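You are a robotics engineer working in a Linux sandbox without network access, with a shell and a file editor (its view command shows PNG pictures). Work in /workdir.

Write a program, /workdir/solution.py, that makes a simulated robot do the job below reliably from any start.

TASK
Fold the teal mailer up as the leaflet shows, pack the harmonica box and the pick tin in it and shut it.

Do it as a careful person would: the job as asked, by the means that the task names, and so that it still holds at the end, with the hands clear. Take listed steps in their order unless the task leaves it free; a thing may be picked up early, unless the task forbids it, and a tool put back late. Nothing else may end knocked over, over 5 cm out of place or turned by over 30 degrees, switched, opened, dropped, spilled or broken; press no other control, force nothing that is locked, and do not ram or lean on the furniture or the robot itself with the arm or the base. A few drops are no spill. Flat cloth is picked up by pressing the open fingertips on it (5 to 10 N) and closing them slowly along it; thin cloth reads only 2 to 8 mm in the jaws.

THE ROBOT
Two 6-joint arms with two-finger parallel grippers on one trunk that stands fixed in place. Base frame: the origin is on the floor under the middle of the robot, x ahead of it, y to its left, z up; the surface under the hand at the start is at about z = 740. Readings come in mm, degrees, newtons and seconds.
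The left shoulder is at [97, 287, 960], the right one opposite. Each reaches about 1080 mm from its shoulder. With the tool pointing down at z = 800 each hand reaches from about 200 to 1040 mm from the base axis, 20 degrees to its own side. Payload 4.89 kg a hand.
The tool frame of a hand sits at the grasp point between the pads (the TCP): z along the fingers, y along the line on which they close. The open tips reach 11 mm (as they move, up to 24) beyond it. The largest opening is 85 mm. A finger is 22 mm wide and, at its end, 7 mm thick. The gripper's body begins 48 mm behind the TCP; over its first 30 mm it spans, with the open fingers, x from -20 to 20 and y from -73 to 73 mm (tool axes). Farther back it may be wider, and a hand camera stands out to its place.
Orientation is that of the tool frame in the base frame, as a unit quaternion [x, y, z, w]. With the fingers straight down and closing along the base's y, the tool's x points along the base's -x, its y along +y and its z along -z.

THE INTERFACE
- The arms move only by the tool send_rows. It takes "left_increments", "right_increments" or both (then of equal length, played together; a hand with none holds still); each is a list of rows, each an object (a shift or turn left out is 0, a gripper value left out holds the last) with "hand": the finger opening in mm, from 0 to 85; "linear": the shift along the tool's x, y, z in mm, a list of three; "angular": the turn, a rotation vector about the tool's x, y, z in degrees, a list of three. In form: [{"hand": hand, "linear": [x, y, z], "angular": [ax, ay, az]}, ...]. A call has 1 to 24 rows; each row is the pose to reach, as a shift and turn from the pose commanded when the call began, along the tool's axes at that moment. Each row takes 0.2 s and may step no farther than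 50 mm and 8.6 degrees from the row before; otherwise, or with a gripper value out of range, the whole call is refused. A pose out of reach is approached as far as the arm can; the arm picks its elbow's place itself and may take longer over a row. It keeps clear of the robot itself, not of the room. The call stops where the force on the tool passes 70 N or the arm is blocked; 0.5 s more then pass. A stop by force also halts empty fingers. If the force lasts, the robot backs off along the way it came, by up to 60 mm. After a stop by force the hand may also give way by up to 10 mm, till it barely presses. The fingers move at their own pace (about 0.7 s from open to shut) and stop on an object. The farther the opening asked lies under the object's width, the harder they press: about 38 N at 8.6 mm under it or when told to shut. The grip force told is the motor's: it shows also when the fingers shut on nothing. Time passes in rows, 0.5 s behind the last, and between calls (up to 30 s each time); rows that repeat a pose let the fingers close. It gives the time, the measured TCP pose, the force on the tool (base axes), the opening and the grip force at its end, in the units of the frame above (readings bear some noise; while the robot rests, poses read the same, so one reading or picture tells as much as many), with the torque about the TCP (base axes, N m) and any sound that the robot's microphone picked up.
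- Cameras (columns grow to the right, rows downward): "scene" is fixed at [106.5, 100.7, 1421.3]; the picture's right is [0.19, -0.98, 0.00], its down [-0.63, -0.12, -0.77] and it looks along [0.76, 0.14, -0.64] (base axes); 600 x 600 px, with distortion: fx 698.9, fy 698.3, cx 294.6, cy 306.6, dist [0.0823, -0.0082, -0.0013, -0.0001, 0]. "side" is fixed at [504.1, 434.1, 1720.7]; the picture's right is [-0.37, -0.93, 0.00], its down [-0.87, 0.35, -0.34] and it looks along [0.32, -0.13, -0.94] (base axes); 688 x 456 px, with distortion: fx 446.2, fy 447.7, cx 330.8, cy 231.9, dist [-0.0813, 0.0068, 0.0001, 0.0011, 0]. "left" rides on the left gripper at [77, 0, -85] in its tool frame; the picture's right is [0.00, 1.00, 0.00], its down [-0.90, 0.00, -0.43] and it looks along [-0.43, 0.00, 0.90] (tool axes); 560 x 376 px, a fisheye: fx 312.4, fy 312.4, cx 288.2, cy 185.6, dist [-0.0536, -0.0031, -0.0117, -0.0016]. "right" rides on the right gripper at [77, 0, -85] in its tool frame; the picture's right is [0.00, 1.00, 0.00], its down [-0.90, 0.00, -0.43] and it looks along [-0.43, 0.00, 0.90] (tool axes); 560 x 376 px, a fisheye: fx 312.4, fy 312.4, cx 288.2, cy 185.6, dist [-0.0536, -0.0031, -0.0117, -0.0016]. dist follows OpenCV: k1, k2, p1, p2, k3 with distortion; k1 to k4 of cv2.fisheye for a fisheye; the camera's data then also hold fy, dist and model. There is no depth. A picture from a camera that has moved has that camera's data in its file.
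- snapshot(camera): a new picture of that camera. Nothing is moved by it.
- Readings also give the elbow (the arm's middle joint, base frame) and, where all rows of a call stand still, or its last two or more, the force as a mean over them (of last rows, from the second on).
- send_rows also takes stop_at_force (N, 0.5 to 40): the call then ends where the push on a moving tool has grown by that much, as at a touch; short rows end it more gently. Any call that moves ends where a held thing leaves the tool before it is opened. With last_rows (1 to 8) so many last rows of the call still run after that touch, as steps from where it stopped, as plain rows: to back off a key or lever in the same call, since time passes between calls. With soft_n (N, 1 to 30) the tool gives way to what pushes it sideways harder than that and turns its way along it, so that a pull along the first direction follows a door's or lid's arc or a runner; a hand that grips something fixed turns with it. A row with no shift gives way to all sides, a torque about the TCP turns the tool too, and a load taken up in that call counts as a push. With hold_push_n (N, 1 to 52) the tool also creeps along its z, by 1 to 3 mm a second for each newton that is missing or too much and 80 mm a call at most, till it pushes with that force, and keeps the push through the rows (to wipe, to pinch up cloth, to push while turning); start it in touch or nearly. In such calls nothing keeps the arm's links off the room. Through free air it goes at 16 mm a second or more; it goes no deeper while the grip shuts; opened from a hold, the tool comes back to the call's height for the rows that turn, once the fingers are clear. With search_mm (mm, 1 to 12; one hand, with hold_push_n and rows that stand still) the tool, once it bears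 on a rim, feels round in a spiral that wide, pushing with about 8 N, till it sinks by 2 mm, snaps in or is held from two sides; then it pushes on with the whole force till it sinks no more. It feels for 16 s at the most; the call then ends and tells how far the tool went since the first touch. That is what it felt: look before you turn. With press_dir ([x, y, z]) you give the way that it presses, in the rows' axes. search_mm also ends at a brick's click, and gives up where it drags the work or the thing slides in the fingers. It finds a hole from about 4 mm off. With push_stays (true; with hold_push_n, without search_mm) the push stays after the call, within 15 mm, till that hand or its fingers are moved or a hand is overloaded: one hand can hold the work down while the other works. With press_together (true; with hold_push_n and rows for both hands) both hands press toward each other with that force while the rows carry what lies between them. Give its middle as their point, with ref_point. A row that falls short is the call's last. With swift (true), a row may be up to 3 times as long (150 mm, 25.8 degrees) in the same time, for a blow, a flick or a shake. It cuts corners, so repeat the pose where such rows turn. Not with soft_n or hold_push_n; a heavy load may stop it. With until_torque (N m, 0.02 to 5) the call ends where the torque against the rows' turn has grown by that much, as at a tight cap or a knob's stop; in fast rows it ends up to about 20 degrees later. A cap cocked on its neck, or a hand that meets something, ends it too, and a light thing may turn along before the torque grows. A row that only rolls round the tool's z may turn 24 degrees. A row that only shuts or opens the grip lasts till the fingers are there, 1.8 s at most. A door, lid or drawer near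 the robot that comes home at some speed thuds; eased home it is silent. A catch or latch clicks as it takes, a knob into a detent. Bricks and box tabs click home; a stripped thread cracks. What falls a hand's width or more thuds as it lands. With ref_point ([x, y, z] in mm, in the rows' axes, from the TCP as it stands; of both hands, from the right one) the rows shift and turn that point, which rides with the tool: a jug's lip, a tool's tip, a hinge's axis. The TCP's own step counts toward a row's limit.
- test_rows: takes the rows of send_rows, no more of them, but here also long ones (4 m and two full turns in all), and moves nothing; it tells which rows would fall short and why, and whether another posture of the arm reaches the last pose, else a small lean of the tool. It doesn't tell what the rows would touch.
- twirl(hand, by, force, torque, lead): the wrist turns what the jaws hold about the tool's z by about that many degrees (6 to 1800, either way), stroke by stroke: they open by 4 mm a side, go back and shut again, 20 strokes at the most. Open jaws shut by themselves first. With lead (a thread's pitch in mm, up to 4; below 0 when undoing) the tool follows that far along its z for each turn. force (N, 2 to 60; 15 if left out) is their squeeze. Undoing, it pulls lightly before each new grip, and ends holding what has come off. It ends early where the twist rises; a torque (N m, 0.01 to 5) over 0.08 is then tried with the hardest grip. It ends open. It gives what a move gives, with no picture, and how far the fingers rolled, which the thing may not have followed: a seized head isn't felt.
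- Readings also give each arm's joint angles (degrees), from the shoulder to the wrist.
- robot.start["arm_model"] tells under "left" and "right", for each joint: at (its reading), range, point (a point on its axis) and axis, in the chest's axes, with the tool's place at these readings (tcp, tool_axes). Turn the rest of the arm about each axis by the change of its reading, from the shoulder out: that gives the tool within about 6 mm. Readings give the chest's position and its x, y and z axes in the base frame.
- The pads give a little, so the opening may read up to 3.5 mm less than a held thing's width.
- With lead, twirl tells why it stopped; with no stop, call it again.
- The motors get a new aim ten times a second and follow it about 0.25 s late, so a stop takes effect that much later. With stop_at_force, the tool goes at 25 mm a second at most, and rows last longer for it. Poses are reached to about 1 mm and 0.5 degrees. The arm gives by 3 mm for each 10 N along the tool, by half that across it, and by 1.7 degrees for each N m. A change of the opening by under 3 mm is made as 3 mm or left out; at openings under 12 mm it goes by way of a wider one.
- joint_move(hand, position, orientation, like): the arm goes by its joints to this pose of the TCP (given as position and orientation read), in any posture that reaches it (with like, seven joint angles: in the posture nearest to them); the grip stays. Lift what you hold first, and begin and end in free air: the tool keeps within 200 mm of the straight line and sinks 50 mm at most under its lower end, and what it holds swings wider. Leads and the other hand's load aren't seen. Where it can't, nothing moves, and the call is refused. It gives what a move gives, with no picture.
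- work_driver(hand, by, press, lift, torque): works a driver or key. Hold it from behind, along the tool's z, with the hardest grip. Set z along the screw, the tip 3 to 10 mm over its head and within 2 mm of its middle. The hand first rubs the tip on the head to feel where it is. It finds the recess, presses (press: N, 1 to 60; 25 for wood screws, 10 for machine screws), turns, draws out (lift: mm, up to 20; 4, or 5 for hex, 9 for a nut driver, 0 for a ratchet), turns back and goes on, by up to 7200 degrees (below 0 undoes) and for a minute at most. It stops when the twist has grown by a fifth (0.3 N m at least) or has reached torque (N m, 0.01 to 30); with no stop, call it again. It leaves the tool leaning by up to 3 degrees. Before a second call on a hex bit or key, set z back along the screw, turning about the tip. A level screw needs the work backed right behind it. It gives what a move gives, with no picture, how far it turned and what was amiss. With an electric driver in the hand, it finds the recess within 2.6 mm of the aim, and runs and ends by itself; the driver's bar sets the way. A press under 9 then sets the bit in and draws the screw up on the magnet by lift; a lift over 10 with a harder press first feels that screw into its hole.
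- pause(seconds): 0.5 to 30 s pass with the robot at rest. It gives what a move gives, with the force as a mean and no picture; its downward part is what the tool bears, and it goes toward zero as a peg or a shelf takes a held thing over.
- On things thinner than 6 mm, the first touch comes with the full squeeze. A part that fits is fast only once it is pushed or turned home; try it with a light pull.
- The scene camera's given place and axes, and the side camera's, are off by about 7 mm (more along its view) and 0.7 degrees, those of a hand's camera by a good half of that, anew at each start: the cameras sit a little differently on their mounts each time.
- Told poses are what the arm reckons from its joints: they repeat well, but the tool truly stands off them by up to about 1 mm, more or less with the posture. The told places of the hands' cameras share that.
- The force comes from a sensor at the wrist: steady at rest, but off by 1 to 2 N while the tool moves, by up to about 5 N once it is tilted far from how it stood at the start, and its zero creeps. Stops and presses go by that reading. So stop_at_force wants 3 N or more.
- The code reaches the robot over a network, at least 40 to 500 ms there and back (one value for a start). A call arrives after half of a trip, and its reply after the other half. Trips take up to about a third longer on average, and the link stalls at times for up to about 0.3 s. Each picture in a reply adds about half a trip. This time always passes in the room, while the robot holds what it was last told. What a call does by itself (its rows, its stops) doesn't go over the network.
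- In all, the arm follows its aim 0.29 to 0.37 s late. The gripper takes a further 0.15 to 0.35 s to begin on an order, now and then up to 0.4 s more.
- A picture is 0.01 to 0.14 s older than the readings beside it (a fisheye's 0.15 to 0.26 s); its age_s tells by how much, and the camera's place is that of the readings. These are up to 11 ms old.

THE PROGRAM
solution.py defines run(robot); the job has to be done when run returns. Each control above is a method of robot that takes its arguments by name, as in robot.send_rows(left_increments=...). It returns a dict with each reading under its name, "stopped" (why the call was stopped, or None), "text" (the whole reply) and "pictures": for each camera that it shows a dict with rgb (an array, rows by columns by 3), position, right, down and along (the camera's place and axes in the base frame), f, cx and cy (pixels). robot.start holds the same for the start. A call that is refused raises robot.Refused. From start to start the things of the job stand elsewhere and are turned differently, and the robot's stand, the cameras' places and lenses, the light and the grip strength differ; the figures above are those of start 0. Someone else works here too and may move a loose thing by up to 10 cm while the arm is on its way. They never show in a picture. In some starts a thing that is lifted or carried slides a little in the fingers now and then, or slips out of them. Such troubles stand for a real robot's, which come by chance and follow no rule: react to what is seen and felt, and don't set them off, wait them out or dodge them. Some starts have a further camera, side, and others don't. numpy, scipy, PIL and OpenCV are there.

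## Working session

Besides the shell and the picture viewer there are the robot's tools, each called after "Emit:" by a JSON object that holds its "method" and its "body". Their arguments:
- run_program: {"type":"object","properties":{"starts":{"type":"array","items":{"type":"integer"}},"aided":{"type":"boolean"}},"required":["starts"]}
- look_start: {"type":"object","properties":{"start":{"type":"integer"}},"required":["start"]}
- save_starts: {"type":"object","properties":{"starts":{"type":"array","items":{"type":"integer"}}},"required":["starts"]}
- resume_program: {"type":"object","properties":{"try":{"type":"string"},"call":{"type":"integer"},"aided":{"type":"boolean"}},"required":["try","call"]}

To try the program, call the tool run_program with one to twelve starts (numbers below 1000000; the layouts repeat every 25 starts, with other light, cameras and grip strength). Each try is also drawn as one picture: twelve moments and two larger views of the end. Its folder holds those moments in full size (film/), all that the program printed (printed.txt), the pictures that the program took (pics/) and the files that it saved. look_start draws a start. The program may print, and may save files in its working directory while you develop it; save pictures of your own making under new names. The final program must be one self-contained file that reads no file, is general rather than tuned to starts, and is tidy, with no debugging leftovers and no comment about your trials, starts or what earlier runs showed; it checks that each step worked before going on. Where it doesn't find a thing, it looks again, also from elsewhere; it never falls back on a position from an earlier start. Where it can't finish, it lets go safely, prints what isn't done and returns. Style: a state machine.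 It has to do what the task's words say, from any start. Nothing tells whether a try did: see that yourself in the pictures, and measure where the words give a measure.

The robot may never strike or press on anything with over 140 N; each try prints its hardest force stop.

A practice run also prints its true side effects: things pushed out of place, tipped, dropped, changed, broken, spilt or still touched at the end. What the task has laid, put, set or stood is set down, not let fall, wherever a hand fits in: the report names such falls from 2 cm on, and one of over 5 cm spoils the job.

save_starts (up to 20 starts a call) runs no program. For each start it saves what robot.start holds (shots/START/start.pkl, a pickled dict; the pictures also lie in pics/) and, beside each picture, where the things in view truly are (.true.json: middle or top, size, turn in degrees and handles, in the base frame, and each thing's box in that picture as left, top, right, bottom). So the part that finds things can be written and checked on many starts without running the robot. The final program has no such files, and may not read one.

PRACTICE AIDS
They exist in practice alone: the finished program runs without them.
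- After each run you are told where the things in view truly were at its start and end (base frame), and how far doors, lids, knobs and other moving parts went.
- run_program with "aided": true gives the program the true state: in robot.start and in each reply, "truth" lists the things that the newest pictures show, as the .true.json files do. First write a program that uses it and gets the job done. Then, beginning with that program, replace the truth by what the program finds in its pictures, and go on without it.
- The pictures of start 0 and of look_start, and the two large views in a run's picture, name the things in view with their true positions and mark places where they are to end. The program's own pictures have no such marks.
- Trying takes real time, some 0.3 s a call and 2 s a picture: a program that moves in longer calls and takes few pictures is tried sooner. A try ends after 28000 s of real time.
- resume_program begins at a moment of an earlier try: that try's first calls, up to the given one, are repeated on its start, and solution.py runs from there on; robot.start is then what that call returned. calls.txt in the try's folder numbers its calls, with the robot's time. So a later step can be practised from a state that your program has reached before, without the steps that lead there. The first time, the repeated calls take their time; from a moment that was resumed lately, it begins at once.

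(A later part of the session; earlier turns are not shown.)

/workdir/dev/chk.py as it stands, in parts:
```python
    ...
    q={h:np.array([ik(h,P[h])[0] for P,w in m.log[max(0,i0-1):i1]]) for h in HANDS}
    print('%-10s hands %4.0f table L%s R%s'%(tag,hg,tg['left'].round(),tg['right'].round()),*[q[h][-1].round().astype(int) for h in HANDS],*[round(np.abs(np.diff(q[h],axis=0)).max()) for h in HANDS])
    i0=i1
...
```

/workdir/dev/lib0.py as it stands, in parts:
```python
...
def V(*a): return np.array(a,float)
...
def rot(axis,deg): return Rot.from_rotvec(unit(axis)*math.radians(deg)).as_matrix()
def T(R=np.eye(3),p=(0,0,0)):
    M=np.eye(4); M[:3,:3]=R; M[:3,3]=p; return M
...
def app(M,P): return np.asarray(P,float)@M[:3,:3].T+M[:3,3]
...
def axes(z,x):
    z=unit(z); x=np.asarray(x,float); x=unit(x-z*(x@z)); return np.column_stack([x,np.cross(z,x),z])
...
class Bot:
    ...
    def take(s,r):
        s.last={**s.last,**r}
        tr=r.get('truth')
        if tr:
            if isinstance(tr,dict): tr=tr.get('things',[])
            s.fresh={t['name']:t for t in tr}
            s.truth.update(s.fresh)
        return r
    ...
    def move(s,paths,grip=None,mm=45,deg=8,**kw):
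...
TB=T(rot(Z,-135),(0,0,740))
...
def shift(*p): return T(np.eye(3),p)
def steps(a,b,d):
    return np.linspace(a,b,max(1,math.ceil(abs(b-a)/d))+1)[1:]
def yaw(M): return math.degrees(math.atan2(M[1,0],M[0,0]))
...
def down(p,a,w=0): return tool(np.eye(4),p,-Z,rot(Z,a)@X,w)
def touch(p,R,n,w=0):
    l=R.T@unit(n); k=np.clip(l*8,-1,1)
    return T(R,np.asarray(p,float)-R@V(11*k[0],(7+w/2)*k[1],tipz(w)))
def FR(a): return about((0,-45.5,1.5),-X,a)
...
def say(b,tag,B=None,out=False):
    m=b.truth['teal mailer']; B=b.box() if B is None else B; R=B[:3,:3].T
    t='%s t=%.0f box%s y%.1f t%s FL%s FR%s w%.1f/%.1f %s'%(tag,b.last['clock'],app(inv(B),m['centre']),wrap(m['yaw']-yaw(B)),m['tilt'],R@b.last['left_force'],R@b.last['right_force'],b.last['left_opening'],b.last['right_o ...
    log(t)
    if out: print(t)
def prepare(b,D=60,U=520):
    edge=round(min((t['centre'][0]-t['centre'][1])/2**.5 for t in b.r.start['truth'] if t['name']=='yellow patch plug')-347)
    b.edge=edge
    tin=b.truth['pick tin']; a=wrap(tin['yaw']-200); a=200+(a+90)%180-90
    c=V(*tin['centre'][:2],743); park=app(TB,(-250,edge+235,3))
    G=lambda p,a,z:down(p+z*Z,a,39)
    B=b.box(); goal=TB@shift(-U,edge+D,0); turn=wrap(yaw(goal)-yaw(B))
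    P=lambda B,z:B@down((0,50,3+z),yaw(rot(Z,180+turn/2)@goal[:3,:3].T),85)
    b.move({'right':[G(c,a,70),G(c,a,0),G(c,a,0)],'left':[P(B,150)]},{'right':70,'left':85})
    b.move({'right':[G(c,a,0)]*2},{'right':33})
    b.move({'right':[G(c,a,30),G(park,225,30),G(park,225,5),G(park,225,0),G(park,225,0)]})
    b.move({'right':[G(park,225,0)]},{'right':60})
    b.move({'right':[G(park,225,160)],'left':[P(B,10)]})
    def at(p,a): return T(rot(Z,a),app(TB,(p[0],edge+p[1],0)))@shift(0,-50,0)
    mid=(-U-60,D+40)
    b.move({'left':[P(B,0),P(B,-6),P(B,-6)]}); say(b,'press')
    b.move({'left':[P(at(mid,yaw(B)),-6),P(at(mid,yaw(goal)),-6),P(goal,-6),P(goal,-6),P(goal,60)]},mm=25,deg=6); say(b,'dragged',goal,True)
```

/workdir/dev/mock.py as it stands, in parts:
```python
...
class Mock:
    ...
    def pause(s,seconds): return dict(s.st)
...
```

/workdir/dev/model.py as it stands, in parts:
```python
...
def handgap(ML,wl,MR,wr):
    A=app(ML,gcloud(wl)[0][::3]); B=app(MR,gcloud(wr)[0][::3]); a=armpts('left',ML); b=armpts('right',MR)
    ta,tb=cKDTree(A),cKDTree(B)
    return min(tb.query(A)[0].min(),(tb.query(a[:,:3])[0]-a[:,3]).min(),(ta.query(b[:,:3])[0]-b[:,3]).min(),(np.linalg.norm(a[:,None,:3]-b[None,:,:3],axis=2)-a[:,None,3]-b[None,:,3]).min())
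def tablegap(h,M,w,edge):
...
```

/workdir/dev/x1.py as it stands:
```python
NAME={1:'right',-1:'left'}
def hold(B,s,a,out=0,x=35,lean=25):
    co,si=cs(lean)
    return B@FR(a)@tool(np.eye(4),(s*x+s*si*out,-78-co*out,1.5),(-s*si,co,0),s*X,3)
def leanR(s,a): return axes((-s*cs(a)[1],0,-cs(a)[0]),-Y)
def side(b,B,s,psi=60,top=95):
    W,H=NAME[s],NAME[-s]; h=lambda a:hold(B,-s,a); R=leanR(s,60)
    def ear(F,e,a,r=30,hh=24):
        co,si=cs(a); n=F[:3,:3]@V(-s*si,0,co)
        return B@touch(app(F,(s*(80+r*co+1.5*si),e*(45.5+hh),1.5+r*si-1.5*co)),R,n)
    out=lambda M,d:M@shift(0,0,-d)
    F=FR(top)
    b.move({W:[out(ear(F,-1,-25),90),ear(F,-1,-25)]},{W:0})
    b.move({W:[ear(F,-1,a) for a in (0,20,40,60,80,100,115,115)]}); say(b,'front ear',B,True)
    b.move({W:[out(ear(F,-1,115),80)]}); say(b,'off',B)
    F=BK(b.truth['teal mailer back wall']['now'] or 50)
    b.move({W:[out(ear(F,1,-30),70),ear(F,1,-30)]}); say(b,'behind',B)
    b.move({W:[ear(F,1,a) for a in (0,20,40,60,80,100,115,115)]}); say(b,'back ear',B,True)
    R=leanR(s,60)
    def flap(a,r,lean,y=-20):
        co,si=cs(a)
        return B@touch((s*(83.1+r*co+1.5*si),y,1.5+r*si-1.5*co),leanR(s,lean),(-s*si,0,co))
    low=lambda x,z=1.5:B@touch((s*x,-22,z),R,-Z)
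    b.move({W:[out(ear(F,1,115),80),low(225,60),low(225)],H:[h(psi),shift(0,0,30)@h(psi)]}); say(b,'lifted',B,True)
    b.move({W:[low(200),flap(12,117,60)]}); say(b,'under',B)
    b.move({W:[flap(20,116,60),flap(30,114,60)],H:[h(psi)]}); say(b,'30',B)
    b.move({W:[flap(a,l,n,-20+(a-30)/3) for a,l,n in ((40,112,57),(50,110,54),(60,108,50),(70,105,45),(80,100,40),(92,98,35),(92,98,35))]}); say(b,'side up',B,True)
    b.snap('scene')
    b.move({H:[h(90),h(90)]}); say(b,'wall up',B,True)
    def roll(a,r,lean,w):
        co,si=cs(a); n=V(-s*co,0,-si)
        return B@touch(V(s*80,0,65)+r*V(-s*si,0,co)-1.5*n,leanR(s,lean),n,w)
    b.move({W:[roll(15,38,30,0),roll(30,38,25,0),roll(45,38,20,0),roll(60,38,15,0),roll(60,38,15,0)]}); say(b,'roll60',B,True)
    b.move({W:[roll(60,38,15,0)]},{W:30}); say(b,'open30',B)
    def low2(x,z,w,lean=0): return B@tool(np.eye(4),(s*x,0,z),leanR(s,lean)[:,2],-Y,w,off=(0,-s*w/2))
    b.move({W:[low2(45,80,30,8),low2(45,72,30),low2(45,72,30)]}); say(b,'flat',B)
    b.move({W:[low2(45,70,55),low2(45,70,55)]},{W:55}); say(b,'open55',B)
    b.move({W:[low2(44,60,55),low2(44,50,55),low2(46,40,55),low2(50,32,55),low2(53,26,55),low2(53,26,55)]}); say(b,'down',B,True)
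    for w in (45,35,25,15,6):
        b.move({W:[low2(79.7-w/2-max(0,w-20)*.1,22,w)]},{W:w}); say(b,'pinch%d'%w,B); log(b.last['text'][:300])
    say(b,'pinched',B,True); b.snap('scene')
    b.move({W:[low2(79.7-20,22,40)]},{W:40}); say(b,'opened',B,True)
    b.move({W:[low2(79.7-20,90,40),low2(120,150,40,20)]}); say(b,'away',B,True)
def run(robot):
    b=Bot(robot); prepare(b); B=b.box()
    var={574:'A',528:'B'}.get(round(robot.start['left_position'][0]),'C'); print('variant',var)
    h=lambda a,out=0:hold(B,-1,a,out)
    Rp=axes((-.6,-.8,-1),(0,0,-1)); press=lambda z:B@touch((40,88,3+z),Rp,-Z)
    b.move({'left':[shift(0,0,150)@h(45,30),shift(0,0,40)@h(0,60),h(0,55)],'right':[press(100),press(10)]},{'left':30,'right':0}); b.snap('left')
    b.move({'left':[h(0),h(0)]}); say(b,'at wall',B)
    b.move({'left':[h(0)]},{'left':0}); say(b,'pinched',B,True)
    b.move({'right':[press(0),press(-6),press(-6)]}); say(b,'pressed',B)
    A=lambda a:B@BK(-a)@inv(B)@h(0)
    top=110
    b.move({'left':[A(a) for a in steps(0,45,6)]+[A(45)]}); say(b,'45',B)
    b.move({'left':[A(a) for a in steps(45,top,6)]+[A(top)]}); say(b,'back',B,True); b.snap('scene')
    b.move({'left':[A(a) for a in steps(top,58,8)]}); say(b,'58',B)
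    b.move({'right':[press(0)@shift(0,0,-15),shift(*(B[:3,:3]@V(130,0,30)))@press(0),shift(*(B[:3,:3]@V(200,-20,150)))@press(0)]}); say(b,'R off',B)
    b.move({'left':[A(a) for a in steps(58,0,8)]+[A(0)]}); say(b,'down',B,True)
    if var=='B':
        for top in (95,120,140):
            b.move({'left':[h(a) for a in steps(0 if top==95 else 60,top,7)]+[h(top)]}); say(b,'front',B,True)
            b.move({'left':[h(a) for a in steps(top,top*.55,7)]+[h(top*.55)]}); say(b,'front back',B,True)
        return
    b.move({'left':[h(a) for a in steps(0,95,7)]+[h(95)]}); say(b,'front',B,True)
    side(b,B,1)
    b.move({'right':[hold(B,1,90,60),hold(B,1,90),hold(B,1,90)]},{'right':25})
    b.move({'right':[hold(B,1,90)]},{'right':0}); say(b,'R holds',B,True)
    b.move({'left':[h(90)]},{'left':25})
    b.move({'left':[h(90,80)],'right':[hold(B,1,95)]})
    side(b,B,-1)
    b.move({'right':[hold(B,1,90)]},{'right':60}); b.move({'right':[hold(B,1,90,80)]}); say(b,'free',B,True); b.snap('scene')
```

```bash
cd /workdir/dev && python3 - <<'E'
s=open('lib0.py').read()
s=s.replace("def prepare(b,D=60,U=520):","def prepare(b,D=61,U=600):").replace("goal=TB@shift(-U,edge+D,0);","goal=TB@T(rot(Z,45),(-U,edge+D,0));").replace("mid=(-U-60,D+40)","mid=(-U-35,D+35)").replace("(-250,edge+235,3)","(-290,edge+200,3)")
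s=s.replace("P=lambda B,z:B@down((0,50,3+z),yaw(rot(Z,180+turn/2)@goal[:3,:3].T),85)","P=lambda B,z:B@down((0,50,3+z),180+turn/2-yaw(goal),85)")
open('lib0.py','w').write(s)
s=open('x1.py').read()
s=s.replace("Rp=axes((-.6,-.8,-1),(0,0,-1)); press=lambda z:B@touch((40,88,3+z),Rp,-Z)","Rp=axes((-.9,-.5,-1),(0,0,-1)); press=lambda z:B@touch((45,74,3+z),Rp,-Z)")
s=s.replace("top=110","top=100")
s=s.replace("    b.move({'left':[h(a) for a in steps(0,95,7)]+[h(95)]}); say(b,'front',B,True)\n","    b.move({'left':[h(a) for a in steps(0,95,7)]+[h(95)]}); say(b,'front',B,True)\n    B=B@shift(70,0,0); b.move({'left':[h(95),h(95)]},mm=20); say(b,'moved',B,True)\n")
open('x1.py','w').write(s)
s=open('model.py').read()
s=s.replace("    return min(tb.query(A)[0].min(),","    return min((v,k) for k,v in zip(('gg','Ag','gA','AA'),(tb.query(A)[0].min(),").replace("-b[None,:,3]).min())","-b[None,:,3]).min())))")
open('model.py','w').write(s)
s=open('chk.py').read()
s=s.replace("hands %4.0f table","hands %4.0f%s table").replace("(tag,hg,","(tag,*hg,")
open('chk.py','w').write(s)
E
python3 chk.py x1.py 0
```

```text
variant A
IK? left [ -34.1   76.   152.7  293.    32.8 -105.5] 621.5344255060763
IK? left [-30.4  92.9 127.8 310.7  34.6 -90. ] 456.46194904766884
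IK? left [-23.7  89.5 125.2 304.7  41.3 -90. ] 440.05267993649977
IK? left [-23.5  85.5 131.  298.9  41.7 -93.4] 476.9284566795129
IK? left [ -21.    67.8  144.3  274.2   45.8 -100.7] 564.7145530051596
IK? left [-23.4  86.2 130.8 297.8  41.8 -94. ] 475.83900334857776
clock 130.39999999999995 calls 68
press      hands  137AA table L[ -3.  29. 108.] R[  2.  34. 126.] [  5  56  67 122  90 -12] [ 23  13 108 122  90 -22] 9 7
dragged    hands  239Ag table L[ -3.  29. 108.] R[167. 199. 160.] [  5  33  99 132  90  22] [ 23  13 108 122  90 -22] 6 0
at wall    hands  144gg table L[ 16.  47. 133.] R[13. 22. 95.] [-24  90 125 305  41 -90] [ 23  66  51 110  45 -99] 32 8
pinched    hands  157gg table L[ 15.  46. 133.] R[13. 22. 95.] [-24  90 125 305  41 -90] [ 23  66  51 110  45 -99] 0 0
pressed    hands  155gg table L[ 15.  46. 133.] R[-3.  6. 79.] [-24  90 125 305  41 -90] [ 23  67  51 111  45 -99] 0 1
45         hands  144gg table L[ 17.  47. 135.] R[-3.  6. 79.] [ -16   30  146  214   55 -104] [ 23  67  51 111  45 -99] 16 0
back       hands   97gg table L[ 89. 111. 196.] R[-3.  6. 79.] [ -8  31  89 107  67 -99] [ 23  67  51 111  45 -99] 15 0
58         hands  103gg table L[ 99. 122. 207.] R[-3.  6. 79.] [ -13   18  137  181   59 -103] [ 23  67  51 111  45 -99] 15 0
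R off      hands  137gg table L[ 99. 122. 207.] R[13. 22. 95.] [ -13   18  137  181   59 -103] [   9   41   73   95   48 -118] 0 6
down       hands  274gg table L[ 15.  46. 133.] R[153. 162. 160.] [-24  90 125 305  41 -90] [   9   41   73   95   48 -118] 21 0
front      hands  275gg table L[ 16.  47. 134.] R[153. 162. 160.] [ -10   26  117  133   66 -101] [   9   41   73   95   48 -118] 16 0
moved      hands  208gg table L[ 29.  58. 142.] R[153. 162. 160.] [ -2  27 116 137  65 -93] [   9   41   73   95   48 -118] 2 0
front ear  hands   98gg table L[ 29.  58. 142.] R[10.  4. 50.] [ -2  27 116 137  65 -93] [ 14  55 100 178  33  27] 0 11
off        hands  131gg table L[ 29.  58. 142.] R[30. 24. 78.] [ -2  27 116 137  65 -93] [  8  45 108 166  31  15] 0 7
behind     hands  173gg table L[ 29.  58. 142.] R[-3. -9. 45.] [ -2  27 116 137  65 -93] [  9  59  88 163  31  18] 0 5
back ear   hands  109gg table L[ 29.  58. 142.] R[ 6.  0. 54.] [ -2  27 116 137  65 -93] [ 13  54  95 172  33  25] 0 4
lifted     hands  123gg table L[ 22.  46. 130.] R[ 1. -5. 49.] [ -3  26 140 195  63 -93] [ -1  46 115 160  30  -1] 14 6
under      hands  226gg table L[ 52.  76. 158.] R[ 1. -5. 49.] [ -3  26 140 195  63 -93] [  2  46 114 162  30   3] 0 5
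30         hands  211gg table L[ 22.  46. 130.] R[27. 21. 75.] [ -3  32 140 201  63 -93] [  3  43 113 161  30   6] 6 2
side up    hands  133gg table L[ 22.  46. 130.] R[ 61.  59. 115.] [ -3  32 140 201  63 -93] [ 20  37  96 146  57  23] 0 5
wall up    hands  120gg table L[ 23.  49. 134.] R[ 91. 115. 160.] [ -2  26 120 145  65 -93] [ 20  37  96 146  57  23] 15 0
roll60     hands   61gg table L[ 29.  60. 143.] R[ 82. 111. 160.] [ -2  26 120 145  65 -93] [ 29  41  82 130  77  29] 0 5
open30     hands   61gg table L[ 29.  60. 143.] R[ 78. 108. 160.] [ -2  26 120 145  65 -93] [ 29  41  82 130  77  29] 0 0
flat       hands   16gg table L[ 29.  60. 143.] R[ 72. 104. 160.] [ -2  26 120 145  65 -93] [ 35  48  67 115  90  35] 0 9
open55     hands   13gg table L[ 29.  60. 143.] R[ 70. 102. 160.] [ -2  26 120 145  65 -93] [ 36  50  65 114  90  36] 0 2
down       hands    6gg table L[ 29.  60. 143.] R[ 26.  58. 146.] [ -2  26 120 145  65 -93] [ 35  52  68 120  90  35] 0 1
pinch45    hands   17gg table L[ 29.  60. 143.] R[ 22.  54. 144.] [ -2  26 120 145  65 -93] [ 35  52  69 120  90  35] 0 1
pinch35    hands   29gg table L[ 29.  60. 143.] R[ 22.  54. 145.] [ -2  26 120 145  65 -93] [ 34  50  71 121  90  34] 0 2
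pinch25    hands   39gg table L[ 29.  60. 143.] R[ 22.  54. 146.] [ -2  26 120 145  65 -93] [ 33  49  73 122  90  33] 0 2
pinch15    hands   50gg table L[ 29.  60. 143.] R[ 22.  54. 147.] [ -2  26 120 145  65 -93] [ 33  49  74 123  90  33] 0 2
pinch6     hands   56gg table L[ 29.  60. 143.] R[ 22.  54. 147.] [ -2  26 120 145  65 -93] [ 32  48  76 124  90  32] 0 1
opened     hands   24gg table L[ 29.  60. 143.] R[ 22.  54. 145.] [ -2  26 120 145  65 -93] [ 34  51  70 121  90  34] 0 6
away       hands   21gg table L[ 29.  60. 143.] R[ 56.  88. 160.] [ -2  26 120 145  65 -93] [ 23  32  87 127  72  25] 0 8
R holds    hands   50gg table L[ 29.  60. 143.] R[ 29.  60. 143.] [ -2  26 120 145  65 -93] [ 29  42  93 148  68 -59] 0 7
front ear  hands   50gg table L[10.  9. 68.] R[ 29.  58. 142.] [-18  40 113 124  35 -34] [ 28  43  90 141  66 -59] 9 4
off        hands  131gg table L[30. 34. 97.] R[ 29.  58. 142.] [-25  35 110 108  38 -43] [ 28  43  90 141  66 -59] 8 0
behind     hands  173gg table L[-3. -9. 45.] R[ 29.  58. 142.] [-19  48  96 115  35 -35] [ 28  43  90 141  66 -59] 6 0
back ear   hands  109gg table L[ 6.  0. 56.] R[ 29.  58. 142.] [-17  40 107 121  34 -32] [ 28  43  90 141  66 -59] 4 0
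lifted     hands  124gg table L[33. 27. 85.] R[ 22.  46. 104.] [-33  40 108 105  44 -53] [ 36  41 108 187  85 -60] 4 10
under      hands  227gg table L[ 36.  60. 130.] R[ 52.  76. 134.] [-32  39 109 106  42 -51] [ 36  41 108 187  85 -60] 3 0
30         hands  211gg table L[ 46.  72. 144.] R[ 22.  46. 104.] [-30  35 110 104  41 -49] [ 36  44 108 190  85 -60] 2 4
side up    hands  133gg table L[ 64.  85. 157.] R[ 22.  46. 104.] [-12  24 112 128  56 -14] [ 36  44 108 190  85 -60] 7 0
wall up    hands  121gg table L[ 91. 115. 190.] R[ 23.  49. 128.] [-12  24 112 128  56 -14] [ 29  42  93 148  68 -59] 0 11
roll60     hands   62gg table L[ 82. 111. 201.] R[ 29.  60. 143.] [  0  24 109 133  75   0] [ 29  42  93 148  68 -59] 5 0
open30     hands   58gg table L[ 78. 108. 202.] R[ 29.  60. 143.] [  0  24 109 133  75   0] [ 29  42  93 148  68 -59] 0 0
flat       hands   17gg table L[ 72. 104. 196.] R[ 29.  60. 143.] [ 10  27 104 132  90  10] [ 29  42  93 148  68 -59] 8 0
open55     hands   12gg table L[ 70. 102. 190.] R[ 29.  60. 143.] [ 11  28 104 132  90  11] [ 29  42  93 148  68 -59] 1 0
down       hands    7gg table L[ 26.  58. 146.] R[ 29.  60. 143.] [ 10  32 106 138  90  10] [ 29  42  93 148  68 -59] 1 0
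pinch45    hands   18gg table L[ 22.  54. 144.] R[ 29.  60. 143.] [  9  32 106 138  90   9] [ 29  42  93 148  68 -59] 1 0
pinch35    hands   28gg table L[ 22.  54. 145.] R[ 29.  60. 143.] [  8  32 107 139  90   8] [ 29  42  93 148  68 -59] 1 0
pinch25    hands   39gg table L[ 22.  54. 146.] R[ 29.  60. 143.] [  7  31 107 139  90   7] [ 29  42  93 148  68 -59] 1 0
pinch15    hands   48gg table L[ 22.  54. 147.] R[ 29.  60. 143.] [  6  31 108 139  90   6] [ 29  42  93 148  68 -59] 1 0
pinch6     hands   56gg table L[ 22.  54. 147.] R[ 29.  60. 143.] [  5  31 109 139  90   5] [ 29  42  93 148  68 -59] 1 0
opened     hands   24gg table L[ 22.  54. 145.] R[ 29.  60. 143.] [  9  32 107 139  90   9] [ 29  42  93 148  68 -59] 3 0
away       hands   16gg table L[ 56.  88. 179.] R[ 29.  60. 143.] [ -7  16 107 121  70  -7] [ 29  42  93 148  68 -59] 7 0
free       hands  112gg table L[148. 176. 270.] R[ 34.  64. 143.] [ -7  16 107 121  70  -7] [ 26  33  96 141  68 -62] 0 5
```

```bash
cd /workdir/dev && python3 - <<'E'
s=open('lib0.py').read()
s=s.replace("def prepare(b,D=61,U=600):","def prepare(b,D=58,U=560):").replace("goal=TB@T(rot(Z,45),(-U,edge+D,0));","goal=TB@shift(-U,edge+D,0);").replace("mid=(-U-35,D+35)","mid=(-U-35,D+40)").replace("(-290,edge+200,3)","(-280,edge+230,3)")
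open('lib0.py','w').write(s)
s=open('x1.py').read()
s=s.replace("x=35,lean=25","x=38,lean=30").replace("-78-co*out,1.5),(-s*si,co,0),s*X,3)","-80-co*out,1.5),(-s*si,co,0),X,3)")
s=s.replace("B=B@shift(70,0,0);","B=B@T(rot(Z,45),(-20,60,0));")
s=s.replace("h=lambda a:hold(B,-s,a); R=leanR(s,60)","h=lambda a:hold(B,-s,a); R=leanR(s,45)").replace("r=30,hh=24","r=29,hh=32").replace("ear(F,1,-30)","ear(F,1,-18)")
s=s.replace("    R=leanR(s,60)\n","    R=leanR(s,52)\n").replace("flap(12,117,60)","flap(12,117,52)").replace("[flap(20,116,60),flap(30,114,60)]","[flap(20,116,52),flap(30,114,52)]").replace("((40,112,57),(50,110,54),(60,108,50)","((40,112,52),(50,110,52),(60,108,50)").replace("shift(0,0,30)@h(psi)","shift(0,0,35)@h(psi)")
s=s.replace("(s*x,0,z),leanR","(s*x,8,z),leanR").replace("V(s*80,0,65)","V(s*80,8,65)")
open('x1.py','w').write(s)
E
python3 chk.py x1.py 0
```

```text
variant A
clock 127.9999999999999 calls 68
press      hands  137AA table L[ -3.  29. 108.] R[  2.  34. 126.] [  5  56  67 122  90  10] [ 20  13 109 122  90 -25] 9 8
dragged    hands  207Ag table L[ -3.  29. 108.] R[167. 199. 160.] [ 11  31 103 133  90   6] [ 20  13 109 122  90 -25] 6 0
at wall    hands  159gg table L[ 17.  46. 124.] R[13. 22. 82.] [-34  52 115  76  19 -90] [ 24  50 101 184  56 -40] 17 7
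pinched    hands  160gg table L[ 17.  46. 124.] R[13. 22. 82.] [-34  52 115  76  19 -90] [ 24  50 101 184  56 -40] 0 0
pressed    hands  158gg table L[ 17.  46. 124.] R[-3.  6. 66.] [-34  52 115  76  19 -90] [ 24  52 100 185  56 -40] 0 1
45         hands  148gg table L[ 18.  46. 125.] R[-3.  6. 66.] [-21  24 122 127  40   2] [ 24  52 100 185  56 -40] 17 0
back       hands  102gg table L[ 90. 108. 178.] R[-3.  6. 66.] [ 3 41 70 84 74 47] [ 24  52 100 185  56 -40] 7 0
58         hands  108gg table L[100. 121. 192.] R[-3.  6. 66.] [-15  22 114 121  50  16] [ 24  52 100 185  56 -40] 9 0
R off      hands  142gg table L[100. 121. 192.] R[13. 22. 84.] [-15  22 114 121  50  16] [ 16  14 135 177  52 -48] 0 7
down       hands  278gg table L[ 17.  46. 124.] R[153. 162. 160.] [-34  52 115  76  19 -90] [ 16  14 135 177  52 -48] 22 0
front      hands  245gg table L[ 17.  46. 125.] R[153. 162. 160.] [ -5  34  97 105  75  38] [ 16  14 135 177  52 -48] 20 0
moved      hands  221gg table L[ 30.  59. 138.] R[153. 162. 160.] [ -6  30 112 133  61  83] [ 16  14 135 177  52 -48] 9 0
front ear  hands  102gg table L[ 30.  59. 138.] R[ 21.  38. 102.] [ -6  30 112 133  61  83] [ 18  49  93 160  48  25] 0 7
off        hands  124gg table L[ 30.  59. 138.] R[ 49.  66. 130.] [ -6  30 112 133  61  83] [ 14  40  99 152  47  19] 0 5
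behind     hands  166gg table L[ 30.  59. 138.] R[ 9. 26. 90.] [ -6  30 112 133  61  83] [ 13  55  81 149  47  18] 0 5
back ear   hands  109gg table L[ 30.  59. 138.] R[15. 32. 96.] [ -6  30 112 133  61  83] [ 17  51  87 154  48  24] 0 3
lifted     hands  129gg table L[ 23.  46. 127.] R[ 2.  9. 67.] [ -9  27 137 189  56  81] [  3  45 109 159  38   5] 14 5
under      hands  230gg table L[ 58.  81. 159.] R[ 2.  9. 67.] [ -9  27 137 189  56  81] [  5  45 108 159  38   8] 0 4
30         hands  215gg table L[ 23.  46. 127.] R[29. 36. 95.] [ -9  33 137 195  56  81] [  7  42 107 157  38  10] 7 2
side up    hands  136gg table L[ 23.  46. 127.] R[ 61.  68. 127.] [ -9  33 137 195  56  81] [ 20  40  90 144  57  24] 0 5
wall up    hands   96gg table L[ 24.  49. 130.] R[ 91. 115. 160.] [ -7  28 117 141  60  82] [ 20  40  90 144  57  24] 15 0
roll60     hands   36gg table L[ 31.  60. 138.] R[ 82. 111. 160.] [ -7  28 117 141  60  82] [ 28  46  73 126  77  29] 0 5
open30     hands   35gg table L[ 31.  60. 138.] R[ 78. 108. 160.] [ -7  28 117 141  60  82] [ 28  46  73 126  77  29] 0 0
flat       hands   17gg table L[ 31.  60. 138.] R[ 72. 104. 160.] [ -7  28 117 141  60  82] [ 34  53  57 110  90  34] 0 9
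open55     hands    7gg table L[ 31.  60. 138.] R[ 70. 102. 160.] [ -7  28 117 141  60  82] [ 35  55  55 110  90  35] 0 2
down       hands    7gg table L[ 31.  60. 138.] R[ 26.  58. 146.] [ -7  28 117 141  60  82] [ 35  57  58 115  90  35] 0 1
pinch45    hands   13gA table L[ 31.  60. 138.] R[ 22.  54. 144.] [ -7  28 117 141  60  82] [ 34  56  59 116  90  34] 0 1
pinch35    hands   22gA table L[ 31.  60. 138.] R[ 22.  54. 145.] [ -7  28 117 141  60  82] [ 34  55  62 117  90  34] 0 2
pinch25    hands   31gA table L[ 31.  60. 138.] R[ 22.  54. 146.] [ -7  28 117 141  60  82] [ 33  54  64 118  90  33] 0 2
pinch15    hands   40gA table L[ 31.  60. 138.] R[ 22.  54. 147.] [ -7  28 117 141  60  82] [ 32  53  65 118  90  32] 0 2
pinch6     hands   48gA table L[ 31.  60. 138.] R[ 22.  54. 147.] [ -7  28 117 141  60  82] [ 32  52  67 119  90  32] 0 2
opened     hands   19gA table L[ 31.  60. 138.] R[ 22.  54. 145.] [ -7  28 117 141  60  82] [ 34  55  61 116  90  34] 0 6
away       hands   24gg table L[ 31.  60. 138.] R[ 56.  88. 160.] [ -7  28 117 141  60  82] [ 24  36  79 124  72  25] 0 8
R holds    hands   56gg table L[ 31.  60. 138.] R[ 31.  60. 138.] [ -7  28 117 141  60  82] [ 27  45  90 150  64 -60] 0 8
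front ear  hands   56gg table L[ 21.  38. 103.] R[ 30.  59. 138.] [-15  36 110 131  47 -21] [ 26  46  87 143  61 -60] 10 4
off        hands  130gg table L[ 49.  66. 135.] R[ 30.  59. 138.] [-21  29 108 118  49 -28] [ 26  46  87 143  61 -60] 7 0
behind     hands  176gg table L[ 9. 26. 90.] R[ 30.  59. 138.] [-16  45  93 122  47 -23] [ 26  46  87 143  61 -60] 6 0
back ear   hands  115gg table L[15. 32. 96.] R[ 30.  59. 138.] [-14  38 103 127  47 -20] [ 26  46  87 143  61 -60] 4 0
lifted     hands  129gg table L[ 43.  59. 121.] R[23. 46. 92.] [-31  39 106 111  48 -45] [ 33  42 105 188  79 -61] 4 10
under      hands  230gg table L[ 28.  53. 127.] R[ 58.  81. 127.] [-30  38 107 112  47 -43] [ 33  42 105 188  79 -61] 3 0
30         hands  215gg table L[ 42.  69. 145.] R[23. 46. 92.] [-28  34 107 110  46 -41] [ 33  47 105 192  79 -61] 2 4
side up    hands  136gg table L[ 63.  84. 160.] R[23. 46. 92.] [-13  26 108 125  56 -16] [ 33  47 105 192  79 -61] 7 0
wall up    hands  127gg table L[ 91. 115. 190.] R[ 24.  49. 119.] [-13  26 108 125  56 -16] [ 27  45  90 150  64 -60] 0 11
roll60     hands   75gg table L[ 82. 111. 201.] R[ 31.  60. 138.] [ -1  27 104 131  75  -1] [ 27  45  90 150  64 -60] 5 0
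open30     hands   73gg table L[ 78. 108. 202.] R[ 31.  60. 138.] [ -1  27 104 131  75  -1] [ 27  45  90 150  64 -60] 0 0
flat       hands   28gg table L[ 72. 104. 196.] R[ 31.  60. 138.] [  8  30  99 130  90   8] [ 27  45  90 150  64 -60] 8 0
open55     hands   24gg table L[ 70. 102. 190.] R[ 31.  60. 138.] [  9  31  99 130  90   9] [ 27  45  90 150  64 -60] 1 0
down       hands   15gg table L[ 26.  58. 146.] R[ 31.  60. 138.] [  8  35 101 136  90   8] [ 27  45  90 150  64 -60] 1 0
pinch45    hands   27gg table L[ 22.  54. 144.] R[ 31.  60. 138.] [  7  35 101 136  90   7] [ 27  45  90 150  64 -60] 1 0
pinch35    hands   39gg table L[ 22.  54. 145.] R[ 31.  60. 138.] [  6  34 102 136  90   6] [ 27  45  90 150  64 -60] 1 0
pinch25    hands   48gg table L[ 22.  54. 146.] R[ 31.  60. 138.] [  5  34 103 136  90   5] [ 27  45  90 150  64 -60] 1 0
pinch15    hands   57gg table L[ 22.  54. 147.] R[ 31.  60. 138.] [  4  34 103 137  90   4] [ 27  45  90 150  64 -60] 1 0
pinch6     hands   65gg table L[ 22.  54. 147.] R[ 31.  60. 138.] [  3  33 104 137  90   3] [ 27  45  90 150  64 -60] 1 0
opened     hands   35gg table L[ 22.  54. 145.] R[ 31.  60. 138.] [  7  35 102 136  90   7] [ 27  45  90 150  64 -60] 3 0
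away       hands   30gg table L[ 56.  88. 179.] R[ 31.  60. 138.] [ -8  20 102 119  70  -9] [ 27  45  90 150  64 -60] 7 0
free       hands  126gg table L[148. 176. 270.] R[ 35.  64. 138.] [ -8  20 102 119  70  -9] [ 24  36  94 143  63 -63] 0 5
```

```bash
cd /workdir/dev && python3 - <<'E'
s=open('x1.py').read()
a=s.index("        for top in (95,120,140):"); e=s.index("        return\n")
s=s[:a]+'''        Rp=axes((-1,-.1,-1),(0,1,0)); press=lambda z:B@touch((50,30,3+z),Rp,-Z)
        b.move({'left':[h(a) for a in steps(0,100,7)]+[h(100)],'right':[shift(*(B[:3,:3]@V(80,0,0)))@press(120)]}); say(b,'front',B,True)
        b.move({'right':[press(10),press(-6),press(-6)]})
        b.move({'left':[h(a) for a in steps(100,55,7)]+[h(55)]}); b.move({'left':[h(55)]},{'left':30}); b.move({'left':[h(55,50)]}); say(b,'let go',B,True)
        Rl=axes((.35,.3,-1),X)
        def p(a,r=47,d=0):
            F=FR(a); return B@touch(app(F,(-20,-45.5-r,-d)),Rl,F[:3,2])
        b.move({'left':[p(20,95)]},{'left':0}); b.move({'left':[p(20,70),p(25)]})
        for top,wait in ((150,0),(165,0),(178,0),(186,0),(186,8)):
            b.move({'left':[p(a) for a in steps(50,top,15)]+[p(top)]}); say(b,'front%d'%top,B,True)
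            if wait: b.take(robot.pause(seconds=wait))
            b.move({'left':[p(a) for a in steps(top,60,15)]+[p(60)]}); say(b,'rest',B,True)
        b.take(robot.pause(seconds=6)); say(b,'rest later',B,True)
'''+s[e:]
s=s.replace("low2(45,80,30,8),low2(45,72,30),low2(45,72,30)","low2(45,80,30,8),low2(45,72,30,8),low2(45,72,30,8)").replace("[low2(45,70,55),low2(45,70,55)]","[low2(45,70,55,8)]*2").replace("[low2(44,60,55),low2(44,50,55),low2(46,40,55),low2(50,32,55),low2(53,26,55),low2(53,26,55)]","[low2(44,60,55,7),low2(44,50,55,6),low2(46,40,55,5),low2(50,32,55,4),low2(53,26,55,3),low2(53,26,55,3)]")
open('x1.py','w').write(s)
E
python3 chk.py x1.py 25; python3 chk.py x1.py 2 | cut -c1-130 | grep -v pinch
```

```text
variant B
clock 79.70000000000002 calls 33
press      hands  132AA table L[ -3.  29. 108.] R[  2.  34. 126.] [  5  56  67 122  90  10] [ 20  13 109 122  90 -25] 8 8
dragged    hands  207Ag table L[ -3.  29. 108.] R[167. 199. 160.] [ 11  31 103 133  90   6] [ 20  13 109 122  90 -25] 6 0
at wall    hands  159gg table L[ 17.  46. 124.] R[13. 22. 82.] [-34  52 115  76  19 -90] [ 24  50 101 184  56 -40] 17 7
pinched    hands  160gg table L[ 17.  46. 124.] R[13. 22. 82.] [-34  52 115  76  19 -90] [ 24  50 101 184  56 -40] 0 0
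pressed    hands  158gg table L[ 17.  46. 124.] R[-3.  6. 66.] [-34  52 115  76  19 -90] [ 24  52 100 185  56 -40] 0 1
45         hands  148gg table L[ 18.  46. 125.] R[-3.  6. 66.] [-21  24 122 127  40   2] [ 24  52 100 185  56 -40] 17 0
back       hands  102gg table L[ 90. 108. 178.] R[-3.  6. 66.] [ 3 41 70 84 74 47] [ 24  52 100 185  56 -40] 7 0
58         hands  108gg table L[100. 121. 192.] R[-3.  6. 66.] [-15  22 114 121  50  16] [ 24  52 100 185  56 -40] 9 0
R off      hands  142gg table L[100. 121. 192.] R[13. 22. 84.] [-15  22 114 121  50  16] [ 16  14 135 177  52 -48] 0 7
down       hands  278gg table L[ 17.  46. 124.] R[153. 162. 160.] [-34  52 115  76  19 -90] [ 16  14 135 177  52 -48] 22 0
front      hands  133gg table L[ 17.  46. 124.] R[123. 139. 160.] [ -3  37  93 101  77  41] [ 32  30 120 194  77 -99] 18 6
let go     hands   91gg table L[ 24.  52. 131.] R[-3. 13. 44.] [-24  24 120 122  50   3] [ 34  52 104 200  78 -98] 6 5
front150   hands   54gg table L[ 22.  51. 137.] R[-3. 13. 44.] [ -5  28 117 140  66  36] [ 34  52 104 200  78 -98] 7 0
rest       hands   62gg table L[ 32.  60. 146.] R[-3. 13. 44.] [-12  22 123 138  66  29] [ 34  52 104 200  78 -98] 2 0
front165   hands   45gg table L[ 14.  42. 128.] R[-3. 13. 44.] [ -4  30 115 141  66  38] [ 34  52 104 200  78 -98] 2 0
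rest       hands   54gg table L[ 22.  51. 137.] R[-3. 13. 44.] [-12  22 123 138  66  29] [ 34  52 104 200  78 -98] 2 0
front178   hands   41gg table L[  5.  33. 119.] R[-3. 13. 44.] [ -3  31 114 142  65  38] [ 34  52 104 200  78 -98] 2 0
rest       hands   46gg table L[ 14.  43. 129.] R[-3. 13. 44.] [-12  22 123 138  66  29] [ 34  52 104 200  78 -98] 2 0
front186   hands   41gg table L[ -2.  27. 113.] R[-3. 13. 44.] [ -3  32 115 143  65  38] [ 34  52 104 200  78 -98] 2 0
rest       hands   42gg table L[ 10.  38. 124.] R[-3. 13. 44.] [-12  22 123 138  66  29] [ 34  52 104 200  78 -98] 2 0
front186   hands   41gg table L[ -2.  27. 113.] R[-3. 13. 44.] [ -3  32 115 143  65  38] [ 34  52 104 200  78 -98] 2 0
rest       hands   42gg table L[ 10.  38. 124.] R[-3. 13. 44.] [-12  22 123 138  66  29] [ 34  52 104 200  78 -98] 2 0
variant C
clock 128.7999999999999 calls 68
press      hands  140AA table L[ -3.  29. 108.] R[  2.  34. 126.] [ -1  51  76 127  90   2] [ 25  12 110 122  90 -20] 8 9
dragged    hands  204Ag table L[ -3.  29. 108.] R[167. 199. 160.] [  9  26 111 137  90   5] [ 25  12 110 122  90 -20] 5 0
at wall    hands  159gg table L[ 17.  46. 124.] R[13. 22. 77.] [-40  51 118  79  25 -90] [ 28  50 101 187  59 -36] 14 7
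pressed    hands  158gg table L[ 17.  46. 124.] R[-3.  6. 61.] [-40  51 118  79  25 -90] [ 28  52 101 188  59 -36] 0 1
45         hands  148gg table L[ 18.  46. 125.] R[-3.  6. 61.] [-27  20 126 121  42  -6] [ 28  52 101 188  59 -36] 13 0
back       hands  102gg table L[ 90. 108. 178.] R[-3.  6. 61.] [ 0 36 79 87 76 44] [ 28  52 101 188  59 -36] 7 0
58         hands  108gg table L[100. 121. 192.] R[-3.  6. 61.] [-20  18 118 118  51  10] [ 28  52 101 188  59 -36] 8 0
R off      hands  142gg table L[100. 121. 192.] R[13. 22. 79.] [-20  18 118 118  51  10] [ 22  14 135 182  56 -41] 0 7
down       hands  278gg table L[ 17.  46. 124.] R[153. 162. 160.] [-40  51 118  79  25 -90] [ 22  14 135 182  56 -41] 17 0
front      hands  245gg table L[ 17.  46. 125.] R[153. 162. 160.] [ -9  31 104 107  76  34] [ 22  14 135 182  56 -41] 16 0
moved      hands  221gg table L[ 30.  59. 138.] R[153. 162. 160.] [-11  26 119 133  61  78] [ 22  14 135 182  56 -41] 8 0
front ear  hands  102gg table L[ 30.  59. 138.] R[ 21.  38. 102.] [-11  26 119 133  61  78] [ 22  49  95 165  49  30] 0 6
off        hands  124gg table L[ 30.  59. 138.] R[ 49.  66. 130.] [-11  26 119 133  61  78] [ 17  40 101 158  48  24] 0 5
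behind     hands  166gg table L[ 30.  59. 138.] R[ 9. 26. 90.] [-11  26 119 133  61  78] [ 17  54  84 154  47  23] 0 4
back ear   hands  109gg table L[ 30.  59. 138.] R[15. 32. 96.] [-11  26 119 133  61  78] [ 21  50  89 159  49  29] 0 3
lifted     hands  129gg table L[ 23.  46. 127.] R[ 2.  9. 67.] [-15  23 144 188  53  74] [  7  45 113 167  39  11] 14 6
under      hands  230gg table L[ 58.  81. 159.] R[ 2.  9. 67.] [-15  23 144 188  53  74] [  9  45 111 167  39  14] 0 4
30         hands  215gg table L[ 23.  46. 127.] R[29. 36. 95.] [-15  31 144 195  53  74] [ 10  41 110 165  39  17] 8 2
side up    hands  136gg table L[ 23.  46. 127.] R[ 61.  68. 127.] [-15  31 144 195  53  74] [ 24  40  92 147  58  28] 0 5
wall up    hands   96gg table L[ 24.  49. 130.] R[ 91. 115. 160.] [-11  24 123 141  61  77] [ 24  40  92 147  58  28] 15 0
roll60     hands   36gg table L[ 31.  60. 138.] R[ 82. 111. 160.] [-11  24 123 141  61  77] [ 32  45  74 128  77  33] 0 6
open30     hands   35gg table L[ 31.  60. 138.] R[ 78. 108. 160.] [-11  24 123 141  61  77] [ 32  45  74 128  77  33] 0 0
flat       hands   26gg table L[ 31.  60. 138.] R[ 71. 102. 160.] [-11  24 123 141  61  77] [ 36  50  65 119  84  36] 0 10
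open55     hands   20gg table L[ 31.  60. 138.] R[ 69. 100. 160.] [-11  24 123 141  61  77] [ 36  52  62 119  84  37] 0 2
down       hands   15gA table L[ 31.  60. 138.] R[ 26.  58. 148.] [-11  24 123 141  61  77] [ 37  56  61 118  88  37] 0 1
opened     hands   19gA table L[ 31.  60. 138.] R[ 22.  54. 145.] [-11  24 123 141  61  77] [ 37  55  61 116  90  37] 0 6
away       hands   24gg table L[ 31.  60. 138.] R[ 56.  88. 160.] [-11  24 123 141  61  77] [ 27  36  81 126  72  29] 0 9
R holds    hands   56gg table L[ 31.  60. 138.] R[ 31.  60. 138.] [-11  24 123 141  61  77] [ 31  45  91 153  65 -55] 0 7
front ear  hands   56gg table L[ 21.  38. 103.] R[ 30.  59. 138.] [-20  32 116 129  48 -27] [ 30  46  88 146  62 -56] 10 3
off        hands  130gg table L[ 49.  66. 135.] R[ 30.  59. 138.] [-25  26 112 115  50 -34] [ 30  46  88 146  62 -56] 7 0
behind     hands  176gg table L[ 9. 26. 90.] R[ 30.  59. 138.] [-20  42  99 121  48 -28] [ 30  46  88 146  62 -56] 6 0
back ear   hands  115gg table L[15. 32. 96.] R[ 30.  59. 138.] [-18  34 109 126  48 -25] [ 30  46  88 146  62 -56] 4 0
lifted     hands  129gg table L[ 43.  59. 121.] R[23. 46. 91.] [-36  37 109 109  51 -50] [ 38  43 105 188  83 -58] 4 10
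under      hands  230gg table L[ 28.  53. 127.] R[ 58.  81. 126.] [-35  36 110 110  50 -48] [ 38  43 105 188  83 -58] 3 0
30         hands  215gg table L[ 42.  69. 145.] R[23. 46. 91.] [-33  32 110 107  49 -47] [ 38  47 104 192  83 -58] 2 4
side up    hands  136gg table L[ 63.  84. 160.] R[23. 46. 91.] [-17  22 113 124  57 -21] [ 38  47 104 192  83 -58] 7 0
wall up    hands  127gg table L[ 91. 115. 190.] R[ 24.  49. 117.] [-17  22 113 124  57 -21] [ 31  45  91 153  65 -55] 0 10
roll60     hands   75gg table L[ 82. 111. 201.] R[ 31.  60. 138.] [ -5  23 111 132  75  -5] [ 31  45  91 153  65 -55] 5 0
open30     hands   73gg table L[ 78. 108. 202.] R[ 31.  60. 138.] [ -5  23 111 132  75  -5] [ 31  45  91 153  65 -55] 0 0
flat       hands   40gg table L[ 71. 102. 196.] R[ 31.  60. 138.] [  1  24 109 134  82   1] [ 31  45  91 153  65 -55] 7 0
open55     hands   27gg table L[ 69. 100. 193.] R[ 31.  60. 138.] [  2  25 109 134  82   2] [ 31  45  91 153  65 -55] 1 0
down       hands   22gg table L[ 26.  58. 148.] R[ 31.  60. 138.] [  4  30 109 140  87   4] [ 31  45  91 153  65 -55] 1 0
opened     hands   35gg table L[ 22.  54. 145.] R[ 31.  60. 138.] [  4  30 110 140  90   4] [ 31  45  91 153  65 -55] 3 0
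away       hands   30gg table L[ 56.  88. 179.] R[ 31.  60. 138.] [-12  16 108 119  70 -13] [ 31  45  91 153  65 -55] 7 0
free       hands  126gg table L[148. 176. 270.] R[ 35.  64. 138.] [-12  16 108 119  70 -13] [ 28  36  95 146  64 -58] 0 5
```

```bash
cd /workdir/dev && sed -i "s/b.truth\['teal mailer back wall'\]\['now'\] or 50/b.fresh.get('teal mailer back wall',{}).get('now') or 50/" x1.py && python3 chk.py x1.py 0 | tail -1
```

```text
free       hands  126gg table L[148. 176. 270.] R[ 35.  64. 138.] [ -8  20 102 119  70  -9] [ 24  36  94 143  63 -63] 0 5
```

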